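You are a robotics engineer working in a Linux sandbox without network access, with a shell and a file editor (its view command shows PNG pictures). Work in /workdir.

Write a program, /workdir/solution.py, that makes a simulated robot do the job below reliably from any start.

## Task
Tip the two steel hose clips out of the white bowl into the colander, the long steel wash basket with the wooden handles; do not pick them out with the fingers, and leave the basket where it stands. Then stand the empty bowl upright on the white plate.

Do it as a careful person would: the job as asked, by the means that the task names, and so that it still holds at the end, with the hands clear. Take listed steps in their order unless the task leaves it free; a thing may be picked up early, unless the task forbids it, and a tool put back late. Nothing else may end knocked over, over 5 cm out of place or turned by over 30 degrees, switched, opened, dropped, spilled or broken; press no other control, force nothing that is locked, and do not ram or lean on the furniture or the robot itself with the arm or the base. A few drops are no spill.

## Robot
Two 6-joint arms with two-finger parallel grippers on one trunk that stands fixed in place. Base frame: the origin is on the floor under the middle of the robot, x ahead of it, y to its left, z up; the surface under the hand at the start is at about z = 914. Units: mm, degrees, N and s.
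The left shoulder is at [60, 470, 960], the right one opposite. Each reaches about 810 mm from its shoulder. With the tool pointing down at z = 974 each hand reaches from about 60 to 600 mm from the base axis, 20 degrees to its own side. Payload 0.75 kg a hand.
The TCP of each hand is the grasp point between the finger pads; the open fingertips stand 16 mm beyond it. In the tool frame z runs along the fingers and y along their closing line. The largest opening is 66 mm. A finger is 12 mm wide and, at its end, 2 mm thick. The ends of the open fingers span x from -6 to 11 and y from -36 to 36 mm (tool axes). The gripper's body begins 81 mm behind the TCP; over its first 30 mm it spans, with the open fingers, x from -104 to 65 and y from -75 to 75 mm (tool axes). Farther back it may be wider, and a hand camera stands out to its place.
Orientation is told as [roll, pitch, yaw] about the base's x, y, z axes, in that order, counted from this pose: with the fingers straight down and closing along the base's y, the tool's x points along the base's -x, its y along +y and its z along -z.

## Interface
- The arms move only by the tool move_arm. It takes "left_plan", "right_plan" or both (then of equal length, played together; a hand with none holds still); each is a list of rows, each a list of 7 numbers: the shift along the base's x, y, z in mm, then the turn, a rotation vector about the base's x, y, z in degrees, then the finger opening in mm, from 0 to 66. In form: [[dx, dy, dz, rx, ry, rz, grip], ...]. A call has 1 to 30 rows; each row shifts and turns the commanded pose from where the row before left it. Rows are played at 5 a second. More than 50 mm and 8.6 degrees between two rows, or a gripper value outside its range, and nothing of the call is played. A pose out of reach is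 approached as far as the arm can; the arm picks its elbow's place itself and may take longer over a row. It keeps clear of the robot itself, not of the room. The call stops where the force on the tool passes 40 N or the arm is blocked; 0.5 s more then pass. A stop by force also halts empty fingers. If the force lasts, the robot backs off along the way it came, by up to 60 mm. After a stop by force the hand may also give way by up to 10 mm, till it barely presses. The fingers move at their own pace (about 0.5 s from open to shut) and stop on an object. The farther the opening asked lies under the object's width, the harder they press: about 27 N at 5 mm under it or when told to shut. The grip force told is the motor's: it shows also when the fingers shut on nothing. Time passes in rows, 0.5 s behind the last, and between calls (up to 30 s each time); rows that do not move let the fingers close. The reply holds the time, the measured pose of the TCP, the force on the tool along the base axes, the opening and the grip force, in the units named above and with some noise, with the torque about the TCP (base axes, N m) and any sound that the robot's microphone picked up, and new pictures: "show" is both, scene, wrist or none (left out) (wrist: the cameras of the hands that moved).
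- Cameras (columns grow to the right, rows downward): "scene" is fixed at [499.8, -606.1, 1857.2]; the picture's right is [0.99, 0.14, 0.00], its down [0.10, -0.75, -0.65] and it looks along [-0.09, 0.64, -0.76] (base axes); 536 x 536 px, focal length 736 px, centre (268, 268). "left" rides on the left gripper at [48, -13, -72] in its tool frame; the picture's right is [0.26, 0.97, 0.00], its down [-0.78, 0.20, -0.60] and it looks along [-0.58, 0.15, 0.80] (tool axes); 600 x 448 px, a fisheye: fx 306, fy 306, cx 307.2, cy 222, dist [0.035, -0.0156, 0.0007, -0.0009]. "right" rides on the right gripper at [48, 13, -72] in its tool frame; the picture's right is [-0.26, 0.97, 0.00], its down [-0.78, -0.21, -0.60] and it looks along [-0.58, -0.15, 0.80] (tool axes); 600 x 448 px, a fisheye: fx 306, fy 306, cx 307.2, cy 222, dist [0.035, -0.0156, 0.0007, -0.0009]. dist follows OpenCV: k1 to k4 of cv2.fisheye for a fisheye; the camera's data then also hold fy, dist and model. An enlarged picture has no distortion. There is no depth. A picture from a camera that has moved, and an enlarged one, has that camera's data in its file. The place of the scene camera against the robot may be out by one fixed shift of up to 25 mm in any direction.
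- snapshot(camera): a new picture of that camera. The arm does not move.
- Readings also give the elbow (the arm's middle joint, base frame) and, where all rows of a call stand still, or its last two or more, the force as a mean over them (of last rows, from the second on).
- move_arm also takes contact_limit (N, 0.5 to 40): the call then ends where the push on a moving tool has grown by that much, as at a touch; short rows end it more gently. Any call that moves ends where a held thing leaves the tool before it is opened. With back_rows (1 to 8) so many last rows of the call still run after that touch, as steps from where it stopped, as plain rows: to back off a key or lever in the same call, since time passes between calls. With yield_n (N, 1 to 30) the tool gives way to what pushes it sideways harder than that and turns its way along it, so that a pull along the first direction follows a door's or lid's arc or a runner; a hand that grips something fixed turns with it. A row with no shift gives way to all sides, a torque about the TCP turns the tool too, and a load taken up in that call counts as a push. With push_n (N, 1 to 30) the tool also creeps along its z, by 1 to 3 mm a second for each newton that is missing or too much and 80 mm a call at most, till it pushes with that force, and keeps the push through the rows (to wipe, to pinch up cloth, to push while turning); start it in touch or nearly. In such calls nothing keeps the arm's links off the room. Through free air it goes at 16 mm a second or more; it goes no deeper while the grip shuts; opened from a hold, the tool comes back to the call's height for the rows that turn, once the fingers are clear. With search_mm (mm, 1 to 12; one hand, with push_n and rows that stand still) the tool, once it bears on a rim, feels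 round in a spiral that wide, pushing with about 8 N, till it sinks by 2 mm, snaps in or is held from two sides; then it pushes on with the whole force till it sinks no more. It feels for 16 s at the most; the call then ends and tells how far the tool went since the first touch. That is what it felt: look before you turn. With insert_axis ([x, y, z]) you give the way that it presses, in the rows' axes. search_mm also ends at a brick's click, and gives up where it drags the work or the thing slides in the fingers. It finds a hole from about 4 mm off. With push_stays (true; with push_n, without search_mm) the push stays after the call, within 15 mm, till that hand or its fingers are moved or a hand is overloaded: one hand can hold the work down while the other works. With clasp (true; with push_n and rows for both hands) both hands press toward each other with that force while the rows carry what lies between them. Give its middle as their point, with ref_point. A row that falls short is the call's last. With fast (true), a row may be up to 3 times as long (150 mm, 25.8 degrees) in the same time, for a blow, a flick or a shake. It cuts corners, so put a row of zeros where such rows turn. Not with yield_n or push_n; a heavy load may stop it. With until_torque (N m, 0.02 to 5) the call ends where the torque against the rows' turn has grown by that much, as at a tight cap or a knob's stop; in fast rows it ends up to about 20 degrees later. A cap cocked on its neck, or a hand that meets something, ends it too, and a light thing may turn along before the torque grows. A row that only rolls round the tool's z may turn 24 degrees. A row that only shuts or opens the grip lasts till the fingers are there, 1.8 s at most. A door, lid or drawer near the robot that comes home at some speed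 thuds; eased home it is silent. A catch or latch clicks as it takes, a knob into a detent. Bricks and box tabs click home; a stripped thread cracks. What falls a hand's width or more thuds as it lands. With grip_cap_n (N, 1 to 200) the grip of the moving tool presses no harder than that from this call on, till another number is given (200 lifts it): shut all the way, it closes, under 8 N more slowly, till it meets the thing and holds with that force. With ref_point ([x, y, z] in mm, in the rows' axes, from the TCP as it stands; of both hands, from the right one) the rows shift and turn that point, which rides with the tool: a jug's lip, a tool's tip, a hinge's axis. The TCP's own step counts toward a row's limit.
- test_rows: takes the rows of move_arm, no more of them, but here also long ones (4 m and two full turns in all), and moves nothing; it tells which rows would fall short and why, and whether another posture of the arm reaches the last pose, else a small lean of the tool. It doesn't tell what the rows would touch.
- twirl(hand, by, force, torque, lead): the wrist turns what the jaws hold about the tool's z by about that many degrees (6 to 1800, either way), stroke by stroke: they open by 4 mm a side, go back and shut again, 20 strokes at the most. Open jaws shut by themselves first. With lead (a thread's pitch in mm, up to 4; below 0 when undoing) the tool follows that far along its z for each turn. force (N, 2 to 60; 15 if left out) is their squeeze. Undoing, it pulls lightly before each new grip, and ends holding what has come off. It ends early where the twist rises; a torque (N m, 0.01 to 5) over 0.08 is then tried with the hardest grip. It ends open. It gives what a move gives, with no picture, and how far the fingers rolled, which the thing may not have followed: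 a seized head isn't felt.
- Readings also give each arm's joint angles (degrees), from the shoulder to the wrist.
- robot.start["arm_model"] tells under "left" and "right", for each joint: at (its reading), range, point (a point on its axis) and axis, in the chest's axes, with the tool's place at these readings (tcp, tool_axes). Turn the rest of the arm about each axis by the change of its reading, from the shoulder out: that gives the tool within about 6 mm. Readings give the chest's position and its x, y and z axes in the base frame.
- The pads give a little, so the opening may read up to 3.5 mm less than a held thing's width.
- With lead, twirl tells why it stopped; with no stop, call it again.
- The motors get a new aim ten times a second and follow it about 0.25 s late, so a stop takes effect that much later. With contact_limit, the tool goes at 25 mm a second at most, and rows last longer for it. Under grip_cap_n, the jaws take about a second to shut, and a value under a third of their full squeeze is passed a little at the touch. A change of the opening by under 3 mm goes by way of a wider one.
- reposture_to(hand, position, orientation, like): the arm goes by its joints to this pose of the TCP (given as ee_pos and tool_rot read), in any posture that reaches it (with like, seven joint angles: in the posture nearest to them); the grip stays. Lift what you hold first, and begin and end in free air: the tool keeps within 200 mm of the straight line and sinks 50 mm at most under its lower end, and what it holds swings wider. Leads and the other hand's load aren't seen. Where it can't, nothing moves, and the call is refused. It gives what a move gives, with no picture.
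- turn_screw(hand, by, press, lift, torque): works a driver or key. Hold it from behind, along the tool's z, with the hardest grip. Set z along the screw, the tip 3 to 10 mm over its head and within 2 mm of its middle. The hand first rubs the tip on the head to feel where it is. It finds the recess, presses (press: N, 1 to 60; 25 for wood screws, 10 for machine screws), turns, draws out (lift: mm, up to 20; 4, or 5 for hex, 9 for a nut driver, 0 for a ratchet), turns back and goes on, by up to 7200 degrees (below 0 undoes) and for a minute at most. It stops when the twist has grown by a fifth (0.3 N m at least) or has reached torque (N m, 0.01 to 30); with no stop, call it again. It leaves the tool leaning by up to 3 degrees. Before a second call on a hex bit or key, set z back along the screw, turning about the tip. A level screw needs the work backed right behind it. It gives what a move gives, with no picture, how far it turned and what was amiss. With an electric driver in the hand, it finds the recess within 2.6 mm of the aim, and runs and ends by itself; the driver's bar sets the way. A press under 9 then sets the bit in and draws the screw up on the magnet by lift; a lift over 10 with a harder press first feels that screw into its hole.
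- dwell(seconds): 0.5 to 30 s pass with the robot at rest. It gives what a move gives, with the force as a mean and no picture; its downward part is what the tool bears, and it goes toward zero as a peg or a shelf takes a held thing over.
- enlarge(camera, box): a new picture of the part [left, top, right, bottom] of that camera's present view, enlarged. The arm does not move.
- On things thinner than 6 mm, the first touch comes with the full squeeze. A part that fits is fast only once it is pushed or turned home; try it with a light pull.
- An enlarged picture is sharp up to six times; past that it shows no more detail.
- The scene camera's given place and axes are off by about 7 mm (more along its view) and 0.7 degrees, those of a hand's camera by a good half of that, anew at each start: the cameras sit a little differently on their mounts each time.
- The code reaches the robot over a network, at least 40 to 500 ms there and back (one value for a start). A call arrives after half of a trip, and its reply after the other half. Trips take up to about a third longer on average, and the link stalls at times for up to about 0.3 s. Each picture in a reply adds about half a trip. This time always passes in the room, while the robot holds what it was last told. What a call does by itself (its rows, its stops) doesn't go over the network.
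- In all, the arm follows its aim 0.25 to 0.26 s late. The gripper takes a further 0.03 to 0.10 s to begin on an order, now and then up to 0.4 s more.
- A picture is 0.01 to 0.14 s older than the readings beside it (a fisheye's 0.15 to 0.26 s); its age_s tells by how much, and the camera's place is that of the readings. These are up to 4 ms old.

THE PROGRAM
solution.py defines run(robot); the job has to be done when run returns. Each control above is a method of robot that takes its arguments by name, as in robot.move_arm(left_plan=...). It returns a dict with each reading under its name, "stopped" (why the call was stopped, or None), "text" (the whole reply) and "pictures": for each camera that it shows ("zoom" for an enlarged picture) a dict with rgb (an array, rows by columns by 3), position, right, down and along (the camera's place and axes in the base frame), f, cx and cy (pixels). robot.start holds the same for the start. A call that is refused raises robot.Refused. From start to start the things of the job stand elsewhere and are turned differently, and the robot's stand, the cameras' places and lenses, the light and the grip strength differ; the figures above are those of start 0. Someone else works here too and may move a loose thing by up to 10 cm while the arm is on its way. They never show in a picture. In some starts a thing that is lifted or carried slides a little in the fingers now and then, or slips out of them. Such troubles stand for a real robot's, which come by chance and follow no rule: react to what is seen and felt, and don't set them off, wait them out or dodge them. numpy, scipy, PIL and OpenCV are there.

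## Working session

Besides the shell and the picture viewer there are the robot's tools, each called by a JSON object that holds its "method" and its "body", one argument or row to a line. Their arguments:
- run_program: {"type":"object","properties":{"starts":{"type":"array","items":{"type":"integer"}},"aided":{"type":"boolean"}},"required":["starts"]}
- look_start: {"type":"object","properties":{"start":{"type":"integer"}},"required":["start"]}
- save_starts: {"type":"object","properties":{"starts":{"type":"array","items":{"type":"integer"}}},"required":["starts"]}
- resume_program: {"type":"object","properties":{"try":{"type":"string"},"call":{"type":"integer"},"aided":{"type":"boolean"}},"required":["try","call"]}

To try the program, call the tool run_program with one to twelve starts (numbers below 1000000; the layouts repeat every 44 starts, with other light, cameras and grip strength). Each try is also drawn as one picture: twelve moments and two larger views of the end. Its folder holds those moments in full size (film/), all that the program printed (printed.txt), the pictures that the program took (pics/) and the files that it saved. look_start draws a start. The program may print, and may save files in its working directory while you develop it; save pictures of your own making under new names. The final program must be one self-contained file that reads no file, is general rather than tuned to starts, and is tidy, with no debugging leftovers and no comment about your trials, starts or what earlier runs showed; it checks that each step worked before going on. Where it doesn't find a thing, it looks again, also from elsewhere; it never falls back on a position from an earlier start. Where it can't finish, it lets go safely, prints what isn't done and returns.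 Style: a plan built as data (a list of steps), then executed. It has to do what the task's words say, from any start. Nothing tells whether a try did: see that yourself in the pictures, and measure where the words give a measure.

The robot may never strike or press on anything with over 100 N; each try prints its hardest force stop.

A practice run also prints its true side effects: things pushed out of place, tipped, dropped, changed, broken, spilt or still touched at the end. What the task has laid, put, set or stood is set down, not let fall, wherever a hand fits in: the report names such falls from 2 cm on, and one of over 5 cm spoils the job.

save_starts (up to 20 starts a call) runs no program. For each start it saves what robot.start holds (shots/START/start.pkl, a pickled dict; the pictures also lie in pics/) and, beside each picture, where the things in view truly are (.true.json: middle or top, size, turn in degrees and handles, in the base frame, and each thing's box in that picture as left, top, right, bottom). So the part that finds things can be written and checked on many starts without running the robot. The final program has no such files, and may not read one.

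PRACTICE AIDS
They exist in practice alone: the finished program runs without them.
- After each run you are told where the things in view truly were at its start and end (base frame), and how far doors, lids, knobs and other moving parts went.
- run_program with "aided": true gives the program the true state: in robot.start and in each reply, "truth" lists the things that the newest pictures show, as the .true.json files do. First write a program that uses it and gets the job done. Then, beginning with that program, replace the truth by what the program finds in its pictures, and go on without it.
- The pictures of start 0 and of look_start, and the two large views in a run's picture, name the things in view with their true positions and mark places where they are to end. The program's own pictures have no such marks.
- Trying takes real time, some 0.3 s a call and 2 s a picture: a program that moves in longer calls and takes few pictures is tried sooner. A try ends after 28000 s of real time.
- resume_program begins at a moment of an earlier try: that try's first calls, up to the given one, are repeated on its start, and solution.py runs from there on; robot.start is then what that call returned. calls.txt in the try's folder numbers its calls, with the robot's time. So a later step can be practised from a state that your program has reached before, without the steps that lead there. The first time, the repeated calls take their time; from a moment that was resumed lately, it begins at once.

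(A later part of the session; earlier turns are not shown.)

{"method": "run_program", "body": {
  "starts": [1,4,10,11,14,97],
  "aided": true
}}

```text
start 1: the program ran to its end; ended at 108 s after 69 calls; force stops 0; side effects: none; picture: runs/009_start1/film.png
truly, at the start (base frame, mm): cereal bowl middle [620.0, 0.0, 948.0], turned -90.0 degrees; colander middle [594.0, -239.0, 963.0], turned -163.0 degrees; hose clip middle [618.0, -13.0, 930.0], turned -89.0 degrees; hose clip middle [622.0, 13.0, 930.0], turned -89.0 degrees; plate top [531.0, 274.0, 920.0], turned -101.0 degrees; side plate middle [531.0, 274.0, 924.0], turned -101.0 degrees
truly, at the end (base frame, mm): cereal bowl middle [528.0, 267.0, 954.0], turned -68.0 degrees; colander middle [594.0, -239.0, 963.0], turned -163.0 degrees; hose clip middle [536.0, -311.0, 923.0], turned -173.0 degrees; hose clip middle [562.0, -304.0, 923.0], turned -173.0 degrees; plate top [531.0, 274.0, 920.0], turned -101.0 degrees; side plate middle [531.0, 274.0, 924.0], turned -101.0 degrees
truly, parts that move: cloth drawer slides from 0 (shut) to 380 (open) mm: 0 at the start, 0 to 0 on the way, 0 at the end; tool drawer slides from 0 (shut) to 380 (open) mm: 0 at the start, 0 to 0 on the way, 0 at the end; dishwasher start button slides from 0 (shut) to 3 (open) mm: -0 at the start, -0 to -0 on the way, -0 at the end
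Done

start 4: the program ran to its end; ended at 72 s after 46 calls; force stops 0; side effects: none; picture: runs/009_start4/film.png
truly, at the start (base frame, mm): cereal bowl middle [470.0, 150.0, 948.0], turned -90.0 degrees; colander middle [470.0, -30.0, 963.0], turned 0.0 degrees; hose clip middle [468.0, 137.0, 930.0], turned -89.0 degrees; hose clip middle [472.0, 163.0, 930.0], turned -89.0 degrees; plate top [394.0, 414.0, 920.0], turned -97.0 degrees; side plate middle [394.0, 414.0, 924.0], turned -97.0 degrees; wood screw middle [595.0, -500.0, 968.0], slid to 0.0 (shut 0.0, open 24.0); sponge middle [585.0, 460.0, 930.0]; timber cleat middle [595.0, -500.0, 933.0], turned -90.0 degrees; cross screwdriver middle [545.0, -750.0, 929.0], turned -86.0 degrees; spoon middle [605.0, -315.0, 923.0], turned -2.0 degrees
truly, at the end (base frame, mm): cereal bowl middle [391.0, 424.0, 954.0], turned -100.0 degrees; colander middle [470.0, -30.0, 963.0], turned 0.0 degrees; hose clip middle [420.0, -24.0, 923.0], turned -1.0 degrees; hose clip middle [393.0, -28.0, 923.0], turned -1.0 degrees; plate top [394.0, 414.0, 920.0], turned -97.0 degrees; side plate middle [394.0, 414.0, 924.0], turned -97.0 degrees; wood screw middle [595.0, -500.0, 968.0], slid to 0.0 (shut 0.0, open 24.0); sponge middle [585.0, 460.0, 930.0]; timber cleat middle [595.0, -500.0, 933.0], turned -90.0 degrees; cross screwdriver middle [545.0, -750.0, 929.0], turned -86.0 degrees; spoon middle [605.0, -315.0, 923.0], turned -2.0 degrees
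truly, parts that move: wood screw slides from 0 (shut) to 24 (open) mm: 0 at the start, 0 to 0 on the way, 0 at the end; cloth drawer slides from 0 (shut) to 380 (open) mm: 0 at the start, 0 to 0 on the way, 0 at the end; tool drawer slides from 0 (shut) to 380 (open) mm: 0 at the start, 0 to 0 on the way, 0 at the end; dishwasher start button slides from 0 (shut) to 3 (open) mm: -0 at the start, -0 to -0 on the way, -0 at the end
Done

start 10: the program ran to its end; ended at 105 s after 54 calls; force stops 0; side effects: none; picture: runs/009_start10/film.png
truly, at the start (base frame, mm): cereal bowl middle [470.0, 200.0, 948.0], turned -90.0 degrees; colander middle [417.0, -81.0, 963.0], turned -173.0 degrees; hose clip middle [468.0, 187.0, 930.0], turned -89.0 degrees; hose clip middle [472.0, 213.0, 930.0], turned -89.0 degrees; plate top [328.0, 435.0, 920.0], turned -179.0 degrees; side plate middle [328.0, 435.0, 924.0], turned -179.0 degrees; wood screw middle [595.0, -450.0, 968.0], slid to 0.0 (shut 0.0, open 24.0); sponge middle [585.0, 510.0, 930.0]; timber cleat middle [595.0, -450.0, 933.0], turned -90.0 degrees; cross screwdriver middle [545.0, -700.0, 929.0], turned -86.0 degrees; cloth drawer middle [462.0, 354.0, 759.0], slid to 0.0 (shut 0.0, open 380.0)
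truly, at the end (base frame, mm): cereal bowl middle [329.0, 440.0, 954.0], turned -129.0 degrees; colander middle [417.0, -81.0, 963.0], turned -173.0 degrees; hose clip middle [379.0, -84.0, 923.0], turned -69.0 degrees; hose clip middle [366.0, -61.0, 923.0], turned -69.0 degrees; plate top [328.0, 435.0, 920.0], turned -179.0 degrees; side plate middle [328.0, 435.0, 924.0], turned -179.0 degrees; wood screw middle [595.0, -450.0, 968.0], slid to 0.0 (shut 0.0, open 24.0); sponge middle [585.0, 510.0, 930.0]; timber cleat middle [595.0, -450.0, 933.0], turned -90.0 degrees; cross screwdriver middle [545.0, -700.0, 929.0], turned -86.0 degrees; cloth drawer middle [462.0, 354.0, 759.0], slid to 0.0 (shut 0.0, open 380.0)
truly, parts that move: wood screw slides from 0 (shut) to 24 (open) mm: 0 at the start, 0 to 0 on the way, 0 at the end; cloth drawer slides from 0 (shut) to 380 (open) mm: 0 at the start, 0 to 0 on the way, 0 at the end; tool drawer slides from 0 (shut) to 380 (open) mm: 0 at the start, 0 to 0 on the way, 0 at the end
Done

start 11: the program ran to its end; ended at 209 s after 125 calls; force stops 0; side effects: none; picture: runs/009_start11/film.png
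truly, at the start (base frame, mm): cereal bowl middle [520.0, 0.0, 948.0], turned -90.0 degrees; colander middle [490.0, -288.0, 963.0], turned 4.0 degrees; hose clip middle [518.0, -13.0, 930.0], turned -89.0 degrees; hose clip middle [522.0, 13.0, 930.0], turned -89.0 degrees; plate top [390.0, 241.0, 920.0], turned -6.0 degrees; side plate middle [390.0, 241.0, 924.0], turned -6.0 degrees; wood screw middle [645.0, -650.0, 968.0], slid to 0.0 (shut 0.0, open 24.0); sponge middle [635.0, 310.0, 930.0]; microfibre cloth middle [660.0, 563.0, 917.0], its own corners [[548.0, 675.0, 917.0], [547.0, 452.0, 917.0], [771.0, 450.0, 918.0], [773.0, 675.0, 918.0]], 100% lying open; timber cleat middle [645.0, -650.0, 933.0], turned -90.0 degrees
truly, at the end (base frame, mm): cereal bowl middle [400.0, 107.0, 958.0], turned -85.0 degrees; colander middle [490.0, -288.0, 963.0], turned 4.0 degrees; hose clip middle [463.0, -292.0, 923.0], turned -167.0 degrees; hose clip middle [488.0, -282.0, 923.0], turned -167.0 degrees; plate top [390.0, 241.0, 920.0], turned -6.0 degrees; side plate middle [390.0, 241.0, 924.0], turned -6.0 degrees; sponge middle [635.0, 310.0, 930.0]; cloth drawer middle [512.0, 154.0, 759.0], slid to 0.0 (shut 0.0, open 380.0); microfibre cloth middle [660.0, 563.0, 917.0], its own corners [[548.0, 675.0, 917.0], [547.0, 452.0, 917.0], [771.0, 450.0, 918.0], [773.0, 675.0, 918.0]], 100% lying open; wood screw middle [645.0, -650.0, 968.0], slid to 0.0 (shut 0.0, open 24.0)
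truly, parts that move: wood screw slides from 0 (shut) to 24 (open) mm: 0 at the start, 0 to 0 on the way, 0 at the end; cloth drawer slides from 0 (shut) to 380 (open) mm: 0 at the start, 0 to 0 on the way, 0 at the end; tool drawer slides from 0 (shut) to 380 (open) mm: 0 at the start, 0 to 0 on the way, 0 at the end; dishwasher start button slides from 0 (shut) to 3 (open) mm: -0 at the start, -0 to -0 on the way, -0 at the end
Setback: something is still in the bowl
Setback: the bowl has moved
Setback: the bowl slipped out of the fingers
Setback: the bowl has moved
Not done

start 14: the program ran to its end; ended at 69 s after 46 calls; force stops 0; side effects: none; picture: runs/009_start14/film.png
truly, at the start (base frame, mm): cereal bowl middle [470.0, 100.0, 948.0], turned -90.0 degrees; colander middle [432.0, -156.0, 963.0], turned -10.0 degrees; hose clip middle [468.0, 87.0, 930.0], turned -89.0 degrees; hose clip middle [472.0, 113.0, 930.0], turned -89.0 degrees; plate top [407.0, 342.0, 920.0], turned -80.0 degrees; side plate middle [407.0, 342.0, 924.0], turned -80.0 degrees; wood screw middle [595.0, -550.0, 968.0], slid to 0.0 (shut 0.0, open 24.0); sponge middle [585.0, 410.0, 930.0]; timber cleat middle [595.0, -550.0, 933.0], turned -90.0 degrees; spoon middle [605.0, -365.0, 923.0], turned -2.0 degrees; microfibre cloth middle [610.0, 663.0, 917.0], its own corners [[498.0, 775.0, 917.0], [497.0, 552.0, 917.0], [721.0, 550.0, 918.0], [723.0, 775.0, 918.0]], 100% lying open
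truly, at the end (base frame, mm): cereal bowl middle [408.0, 346.0, 954.0], turned -97.0 degrees; colander middle [432.0, -156.0, 963.0], turned -10.0 degrees; hose clip middle [384.0, -127.0, 923.0], turned -11.0 degrees; hose clip middle [357.0, -126.0, 923.0], turned -11.0 degrees; plate top [407.0, 342.0, 920.0], turned -80.0 degrees; side plate middle [407.0, 342.0, 924.0], turned -80.0 degrees; wood screw middle [595.0, -550.0, 968.0], slid to 0.0 (shut 0.0, open 24.0); sponge middle [585.0, 410.0, 930.0]; timber cleat middle [595.0, -550.0, 933.0], turned -90.0 degrees; spoon middle [605.0, -365.0, 923.0], turned -2.0 degrees; microfibre cloth middle [610.0, 663.0, 917.0], its own corners [[498.0, 775.0, 917.0], [497.0, 552.0, 917.0], [721.0, 550.0, 918.0], [723.0, 775.0, 918.0]], 100% lying open
truly, parts that move: wood screw slides from 0 (shut) to 24 (open) mm: 0 at the start, 0 to 0 on the way, 0 at the end; cloth drawer slides from 0 (shut) to 380 (open) mm: 0 at the start, 0 to 0 on the way, 0 at the end; tool drawer slides from 0 (shut) to 380 (open) mm: 0 at the start, 0 to 0 on the way, 0 at the end
Done

start 97: the program ran to its end; ended at 110 s after 63 calls; force stops 0; side effects: none; picture: runs/009_start97/film.png
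truly, at the start (base frame, mm): cereal bowl middle [470.0, 150.0, 948.0], turned -90.0 degrees; colander middle [470.0, -30.0, 963.0], turned 0.0 degrees; hose clip middle [468.0, 137.0, 930.0], turned -89.0 degrees; hose clip middle [472.0, 163.0, 930.0], turned -89.0 degrees; plate top [364.0, 379.0, 920.0], turned -117.0 degrees; side plate middle [364.0, 379.0, 924.0], turned -117.0 degrees; wood screw middle [595.0, -500.0, 968.0], slid to 0.0 (shut 0.0, open 24.0); sponge middle [585.0, 460.0, 930.0]; timber cleat middle [595.0, -500.0, 933.0], turned -90.0 degrees; cross screwdriver middle [545.0, -750.0, 929.0], turned -86.0 degrees; spoon middle [605.0, -315.0, 923.0], turned -2.0 degrees
truly, at the end (base frame, mm): cereal bowl middle [375.0, 392.0, 954.0], turned -98.0 degrees; colander middle [470.0, -30.0, 963.0], turned 0.0 degrees; hose clip middle [437.0, 5.0, 923.0], turned -99.0 degrees; hose clip middle [437.0, 31.0, 923.0], turned -99.0 degrees; plate top [364.0, 379.0, 920.0], turned -117.0 degrees; side plate middle [364.0, 379.0, 924.0], turned -117.0 degrees; wood screw middle [595.0, -500.0, 968.0], slid to 0.0 (shut 0.0, open 24.0); sponge middle [585.0, 460.0, 930.0]; timber cleat middle [595.0, -500.0, 933.0], turned -90.0 degrees; cross screwdriver middle [545.0, -750.0, 929.0], turned -86.0 degrees; spoon middle [605.0, -315.0, 923.0], turned -2.0 degrees
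truly, parts that move: wood screw slides from 0 (shut) to 24 (open) mm: 0 at the start, 0 to 0 on the way, 0 at the end; cloth drawer slides from 0 (shut) to 380 (open) mm: 0 at the start, 0 to 0 on the way, 0 at the end; tool drawer slides from 0 (shut) to 380 (open) mm: 0 at the start, 0 to 0 on the way, 0 at the end
Done
```

```bash
cd /workdir; tail -qn1 runs/009*/log.txt
```

```text
END 107.2 real 381
END 103.2 real 347
END 208.7 real 610
END 68.1 real 250
END 71.2 real 255
END 107.8 real 361
```

```bash
cd /workdir && cat src/40_job.py
```

```text
# --------------------------------------------------------------------------------------- moving

BRISK, STEADY, SLOW, CREEP = 28.0, 18.0, 10.0, 3.0  # mm per row
MM_PER_DEGREE = 4.0
ROWS_PER_CALL = 30


def length(step):
    return max(np.linalg.norm(step[:3]), MM_PER_DEGREE * np.linalg.norm(step[3:]), 1e-6)


def paced(path, pace):
    """Poses at even intervals of at most `pace` along a path, without its first pose."""
    steps = [change(start, end) for start, end in zip(path, path[1:])]
    covered = np.cumsum([0] + [length(step) for step in steps])
    marks = np.linspace(0, covered[-1], int(np.ceil(covered[-1] / pace)) + 1)[1:-1]
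    parts, legs = np.modf(np.interp(marks, covered, np.arange(len(path))))
    return [changed(path[leg], part * steps[leg])
            for leg, part in zip(legs.astype(int), parts)] + [path[-1]]


class Arm:
    """One arm with its last readings (`tool`, `opening`) and its last orders (`aim`, `grip`)."""

    def __init__(self, robot, hand):
        self.robot, self.hand = robot, hand
        self.read(robot.start)
        self.aim = self.home = self.tool
        self.grip = WIDE

    def read(self, reply):
        rotation = Rotation.from_euler("xyz", reply[f"{self.hand}_tool_rot"], degrees=True)
        self.tool = pose(reply[f"{self.hand}_ee_pos"], rotation.as_matrix()) @ FINGERS_DOWN
        self.opening = reply[f"{self.hand}_opening"]

    def play(self, path, pace, **options):
        """Move along a path and come to rest. Returns why the arm stopped short, if it did."""
        poses = paced([self.aim, *path], pace) + [path[-1]] * 2
        for first in range(0, len(poses), ROWS_PER_CALL):
            part = [self.aim] + poses[first:first + ROWS_PER_CALL]
            rows = [change(start, end).tolist() + [self.grip] for start, end in zip(part, part[1:])]
            reply = self.robot.move_arm(**{f"{self.hand}_plan": rows}, show="none", **options)
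            self.read(reply)
            self.aim = part[-1]
            if reply["stopped"] or length(change(self.tool, self.aim)) > 2 * SAG:
                self.aim = self.tool
                return reply["stopped"] or "it fell short of its aim"
        return None

    def move(self, path, pace=BRISK):
        """Move to the end of a path. On an outstretched arm friction alone may read as an
        overload, so there a stopped move is taken up again, twice at most."""
        was_holding = self.holds()
        for _ in range(3):
            stopped = self.play(path, pace)
            require(self.holds() or not was_holding, "the bowl slipped out of the fingers")
            if not stopped or posture(self.hand, self.tool).stretch < STRETCH_LIMIT - 30:
                break
            path = path[np.argmin([length(change(self.tool, ahead)) for ahead in path]):]
        require(not stopped, f"the {self.hand} arm was stopped on its way")

    def holds(self):
        return self.grip == SHUT and self.opening > 1.5

    def travel(self, tool):
        if length(change(self.aim, tool)) > 2:
            self.move(swing(self.hand, self.aim, tool))

        self.grip = opening
        self.play([self.aim], SLOW)

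    def allow_for_lag(self):
        """Count the next move from where the tool is, as its lag persists while it keeps its way."""
        self.aim = self.tool


# -------------------------------------------------------------------------------------- looking

WORK_AREA = ((500.0, 0.0), (300.0, 660.0))  # middle and half sizes of the counter in reach
NEARBY = (135.0, 135.0)  # how far a thing may be from where it was last seen
LOOKOUTS = ((300, 470, 0), (300, 400, -45), (330, 180, -25))  # x, y and yaw of the left hand


class Eyes:
    """The cameras, and the places at which they last saw the things."""

    def __init__(self, robot, arms):
        self.robot, self.arms = robot, arms
        self.places = {}
        self.correction = np.zeros(3)  # of the scene camera's place

    def view(self, camera, thing, picture=None):
        """A camera's view, in which a thing is to be looked for."""
        picture = picture or self.robot.snapshot(camera=camera)["pictures"][camera]
        blockers = [arm_balls(hand, arm.tool, arm.opening) for hand, arm in self.arms.items()]
        if thing is not BOWL and BOWL in self.places:
            blockers.append(balls_at(self.places[BOWL], BOWL_BALLS + [0, 0, 0, 6]))
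        if camera in self.arms:
            return View(picture, np.vstack(blockers), tool=self.arms[camera].tool)
        return View(picture, np.vstack(blockers), correction=self.correction)

    def close_up(self, view, thing, frame):
        pixels = view.pixels(carried(frame, thing.points))
        corners = np.clip([pixels.min(0) - 14, pixels.max(0) + 14], 0, view.rgb.shape[1::-1])
        reply = self.robot.enlarge(camera="scene", box=corners.astype(int).ravel().tolist())
        return self.view("scene", thing, reply["pictures"]["zoom"])

    def seek(self, thing, view, around=None, extent=NEARBY):
        """Look for a standing thing, by default near its last place, and note where it is."""
        x, y = around or place(self.places[thing])[:2]
        for guess in likely_poses(view, thing, np.array([x, y, COUNTER + thing.height]), extent):
            if view.shows(carried(guess, thing.points)).mean() > LEAST_SHARE:
                sharp = view if view.on_hand or thing is BASKET else self.close_up(view, thing, guess)
                sighting = follow_up(sharp, thing, guess)
                if sighting:
                    self.places[thing] = grounded(view, thing, sighting.pose)
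                    return sighting
        return None

    def survey(self):
        """Find all three things afresh: from above, else with the hands' cameras."""
        self.places = {}
        for camera in self.viewpoints():
            picture = self.robot.snapshot(camera=camera)["pictures"][camera]
            for thing in (BOWL, PLATE, BASKET):
                if thing not in self.places:
                    self.seek(thing, self.view(camera, thing, picture), *WORK_AREA)
            missing = [thing.name for thing in (BOWL, PLATE, BASKET) if thing not in self.places]
            if not missing:
                return
        raise Setback(f"no upright {' or '.join(missing)} is to be seen")

    def viewpoints(self):
        """Cameras to look through, each brought to a new place before it is named."""
        yield "scene"
        for hand, arm in self.arms.items():
            for x, y, yaw in LOOKOUTS:
                position = (x, SIDE[hand] * y, place(arm.home)[2])
                arm.travel(pose(position) @ turn(Z, SIDE[hand] * yaw) @ FINGERS_DOWN)
                yield hand
            yield "scene"
            arm.travel(arm.home)

    def align(self):
        """Correct the scene camera's place, and with it the other things' places, so that it sees
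        the bowl where a hand has just seen it. Returns whether the bowl was in plain view."""
        bowl = self.places[BOWL]
        sighting = self.seek(BOWL, self.view("scene", BOWL), extent=(70, 70))
        if sighting and sighting.share > 0.5:
            self.correction += place(bowl) - place(sighting.pose)
            shift = pose((place(bowl) - place(self.places[BOWL])) * [1, 1, 0])
            self.places = {thing: shift @ frame for thing, frame in self.places.items()}
        self.places[BOWL] = bowl
        return bool(sighting and sighting.share > 0.5)

    def track(self, thing, *cameras):
        """Look at a thing again and return how far it has moved. It is taken to have stayed only
        if its place is hidden from all these cameras."""
        before, in_sight = self.places[thing], False
        for camera in cameras:
            view = self.view(camera, thing)
            if self.seek(thing, view):
                shift = apart(before, self.places[thing])
                turned = (heading(self.places[thing]) - heading(before) + 90) % 180 - 90
                if view.on_hand and shift < 20:
                    self.places[thing] = before
                return shift + 2 * abs(turned) * (thing is BASKET)
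            in_sight |= view.shows(carried(before, thing.points), margin=10).mean() > 0.6
        require(not in_sight, f"the {thing.name} is no longer where it was")
        return 0.0


# -------------------------------------------------------------------------------------- the job

ROUNDS = 9
MOST_POURS = 3
ON_PLATE = 25.0  # how far the bowl may stand from the plate's middle
CLUTTERED = 0.06  # least share of fine detail on the bowl's bottom that means a clip lies there


class Job:
    """What is known of the job's state, and the steps that plans are made of."""

    def __init__(self, robot):
        self.arms = {hand: Arm(robot, hand) for hand in SIDE}
        self.eyes = Eyes(robot, self.arms)
        self.calibrated = self.emptied = False
        self.pours = 0
        self.held = None  # the bowl's pose in the tool frame

    def execute(self, plan):
        for step in plan:
            getattr(self, step.action)(*step.arguments)

    def fresh_start(self):
        """The steps that free the hands from wherever they are and take stock."""
        plan = []
        for hand, arm in self.arms.items():
            plan += [Step("put_aside", (hand,)), Step("release", (hand,))] * arm.holds()
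            plan += [Step("park", (hand,))]
        return plan + [Step("survey", ())] + [Step("calibrate", ())] * (not self.calibrated)

    def remaining(self):
        """The steps that are still to be done."""
        poured = self.emptied or self.pours >= MOST_POURS
        if poured and self.on_plate():
            return []
        return make_plan(*(self.eyes.places[thing] for thing in (BOWL, PLATE, BASKET)), poured)

    def on_plate(self):
        places = self.eyes.places
        return BOWL in places and PLATE in places and apart(places[BOWL], places[PLATE]) < ON_PLATE

    def stance(self, hand, bowl):
        cost, tool = best_stance(hand, self.held, bowl, self.eyes.places[BASKET])
        require(np.isfinite(cost), f"the {hand} hand cannot hold the bowl upright at that place")
        return tool

    def plate_stance(self, hand):
        return self.stance(hand, standing(place(self.eyes.places[PLATE]), PLATE_FLOOR))

    def sight_bowl(self, hand):
        """Look down at the standing bowl and into it; returns how far it is from where expected."""
        before, view = self.eyes.places[BOWL], self.eyes.view(hand, BOWL)
        sighting = self.eyes.seek(BOWL, view)
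        require(sighting, f"the {hand} hand does not see the bowl standing under it")
        if clutter(view, sighting.pose) > CLUTTERED:
            self.emptied = False
        return place(self.eyes.places[BOWL]) - place(before)

    def check_hold(self, hand):
        """See how the bowl sits in the fingers; returns whether it looks empty."""
        require(self.arms[hand].holds(), "the bowl is not in the fingers")
        view = self.eyes.view(hand, BOWL)
        held = held_pose(view, self.held)
        if held is not None:
            self.held = held
        self.eyes.places[BOWL] = view.tool @ self.held
        return clutter(view, view.tool @ self.held) < CLUTTERED

    def hold_level(self, hand, height=None, drift=0.0):
        """Bring the held bowl upright, with its rim at a height, by default that for carrying."""
        arm, to_tool = self.arms[hand], np.linalg.inv(self.held)
        bowl = arm.aim @ self.held
        goal = pose(place(bowl) + drift, (righting(bowl) @ bowl)[:3, :3])
        goal[2, 3] = height or carry_height(hand, goal @ to_tool, self.held, self.eyes.places[BASKET])
        path = [changed(bowl, part * change(bowl, goal)) for part in np.linspace(0.1, 1, 10)]
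        arm.move(within_reach(hand, path @ to_tool), STEADY)

    def carry(self, hand, tool):
        arm = self.arms[hand]
        arm.move(carry_path(hand, arm.aim, tool, self.held, self.eyes.places[BASKET]), STEADY)
        self.check_hold(hand)

    def tip(self, hand, pour, start, end, pace):
        """Tilt the bowl on; returns whether it is now upended and looks empty."""
        bowls = np.array([tipped(pour, tilt) for tilt in np.linspace(start, end, 11)])
        self.arms[hand].move(within_reach(hand, bowls @ np.linalg.inv(self.held)), pace)
        return self.check_hold(hand) and slant(self.eyes.places[BOWL]) > FULL_TILT - 6

    def touch_down(self, hand, tool):
        """Lower the bowl till it bears; returns whether it does so at the height of `tool`."""
        arm = self.arms[hand]
        arm.move([pose(25 * Z) @ tool], SLOW)
        arm.allow_for_lag()
        for _ in range(3):
            touched = arm.play([pose(-25 * Z) @ tool], CREEP, contact_limit=3)
            require(arm.holds(), "the bowl slipped out of the fingers")
            if place(arm.tool)[2] < place(tool)[2] + 16:
                return bool(touched)
        return False

    # The steps of a plan.

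    def survey(self):
        self.eyes.survey()

    def calibrate(self):
        """Find the scene camera's error by looking at the bowl from close by."""
        for _ in range(2):
            hand, tool = vantage(self.eyes.places[BOWL])
            self.reach(hand, tool)
            if np.linalg.norm(self.sight_bowl(hand)) < 60:
                break
        if not self.eyes.align():
            self.park(hand)
            require(self.eyes.align(), "the scene camera does not see the bowl")
        self.calibrated = True

    def reach(self, hand, tool):
        """Bring an open hand to a pose above the things, with the other hand out of its way."""
        self.park("left" if hand == "right" else "right")
        self.arms[hand].grip = WIDE
        self.arms[hand].travel(tool)

    def grasp(self, hand, lean):
        arm, eyes = self.arms[hand], self.eyes
        self.held = np.linalg.inv(grip(hand, lean))
        self.reach(hand, drawn_back(hand, self.stance(hand, eyes.places[BOWL]), HOVER))
        require(np.linalg.norm(self.sight_bowl(hand)) < 45, "the bowl has moved")
        eyes.align()
        require(eyes.track(BASKET, "scene") < 45, "the basket has moved")
        tool = self.stance(hand, eyes.places[BOWL])
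        arm.travel(drawn_back(hand, tool, NEAR))
        shift = self.sight_bowl(hand)
        require(np.linalg.norm(shift) < 15, "the bowl has moved")
        tool = pose(shift) @ tool
        arm.grip = AJAR
        arm.allow_for_lag()
        arm.move([drawn_back(hand, tool, 50), tool], SLOW)
        between = fit(eyes.view(hand, BOWL), BOWL, arm.tool @ self.held, np.diag([8] * 3 + [5] * 3))
        require(between.support > 0.5 and apart(between.pose, arm.tool @ self.held) < 16,
                "the bowl's wall is not between the fingers")
        arm.set_grip(SHUT)
        self.check_hold(hand)
        require(arm.opening < 17, "something besides the bowl's wall is between the fingers")

    def lift(self, hand):
        """Raise the bowl a little, and away from the basket if that stands close."""
        basket = self.eyes.places[BASKET]
        local = place(np.linalg.inv(basket) @ self.eyes.places[BOWL])
        gap = box_distance(local, BASKET_OUTSIDE) - BOWL_RADIUS
        away = np.sign(local[1]) * basket[:3, 1] * (abs(local[1]) > BASKET_OUTSIDE[1])
        self.hold_level(hand, LOW_CARRY, np.clip(35 - gap, 0, 20) * away)
        self.check_hold(hand)
        require(place(np.linalg.inv(self.held))[2] < -8, "the bowl is sliding out of the fingers")

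    def pour(self, hand):
        eyes = self.eyes
        for _ in range(3):
            cost, pour = best_pour(hand, self.held, eyes.places[BASKET])
            require(np.isfinite(cost), f"the {hand} hand cannot tip the bowl over the basket")
            self.carry(hand, pour.level @ np.linalg.inv(self.held))
            if eyes.track(BASKET, "scene") < 18:
                break
        else:
            raise Setback("the basket's place is not certain")
        tilt = FULL_TILT + 6 * self.pours
        self.tip(hand, pour, 0, 50, STEADY)
        self.pours += 1
        self.emptied = (self.tip(hand, pour, 50, tilt, SLOW)
                        or self.tip(hand, pour, tilt, tilt + 10, STEADY))
        self.hold_level(hand)
        require(self.emptied, "something is still in the bowl")

    def stand_on_plate(self, hand):
        for _ in range(3):
            tool = self.plate_stance(hand)
            self.carry(hand, pose(-80 * (tool @ self.held)[:3, 0]) @ tool)  # the plate in view
            if self.eyes.track(PLATE, "scene", hand) > 40:
                continue
            self.carry(hand, self.plate_stance(hand))
            bears = self.touch_down(hand, self.plate_stance(hand))
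            self.eyes.places[BOWL] = self.arms[hand].tool @ self.held
            self.eyes.track(PLATE, "scene")
            if bears and self.on_plate():
                return
            self.hold_level(hand)
        raise Setback("the bowl does not come to stand on the plate")

    def stand_on_counter(self, hand, spot):
        self.carry(hand, self.stance(hand, spot))
        require(self.touch_down(hand, self.stance(hand, spot)), "the bowl does not reach the counter")

    def put_aside(self, hand):
        """Stand the bowl on the nearest free spot, unless it is still on the counter."""
        plate, basket = self.eyes.places[PLATE], self.eyes.places[BASKET]
        bowl = self.arms[hand].tool @ self.held
        if place(bowl)[2] > COUNTER + BOWL_HEIGHT + 15:
            self.hold_level(hand)
            spots = free_spots(plate, basket) + [standing(place(plate), PLATE_FLOOR)]
            costs = [apart(spot, bowl) / 50 + best_stance(hand, self.held, spot, basket)[0]
                     for spot in spots]
            self.stand_on_counter(hand, spots[np.argmin(costs)])

    def release(self, hand):
        arm = self.arms[hand]
        self.eyes.places[BOWL] = standing(place(arm.tool @ self.held))
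        arm.set_grip(AJAR)
        tool = arm.aim
        arm.move([drawn_back(hand, tool, NEAR)], STEADY)
        arm.grip = WIDE
        arm.move([drawn_back(hand, tool, HOVER)])
        self.sight_bowl(hand)

    def park(self, hand):
        arm = self.arms[hand]
        low = COUNTER + 175 - place(arm.aim)[2]
        if low > 10:
            arm.set_grip(AJAR)
            arm.move([drawn_back(hand, arm.aim, low)], STEADY)
        arm.grip = WIDE
        arm.travel(arm.home)


def run(robot):
    job = Job(robot)
    for _ in range(4):
        try:
            job.execute(job.fresh_start())
            plan = job.remaining()
            if not plan:
                print("Done")
                return
            job.execute(plan)
        except (Setback, robot.Refused) as setback:
            print(f"Setback: {setback}")
    print("Not done")
```

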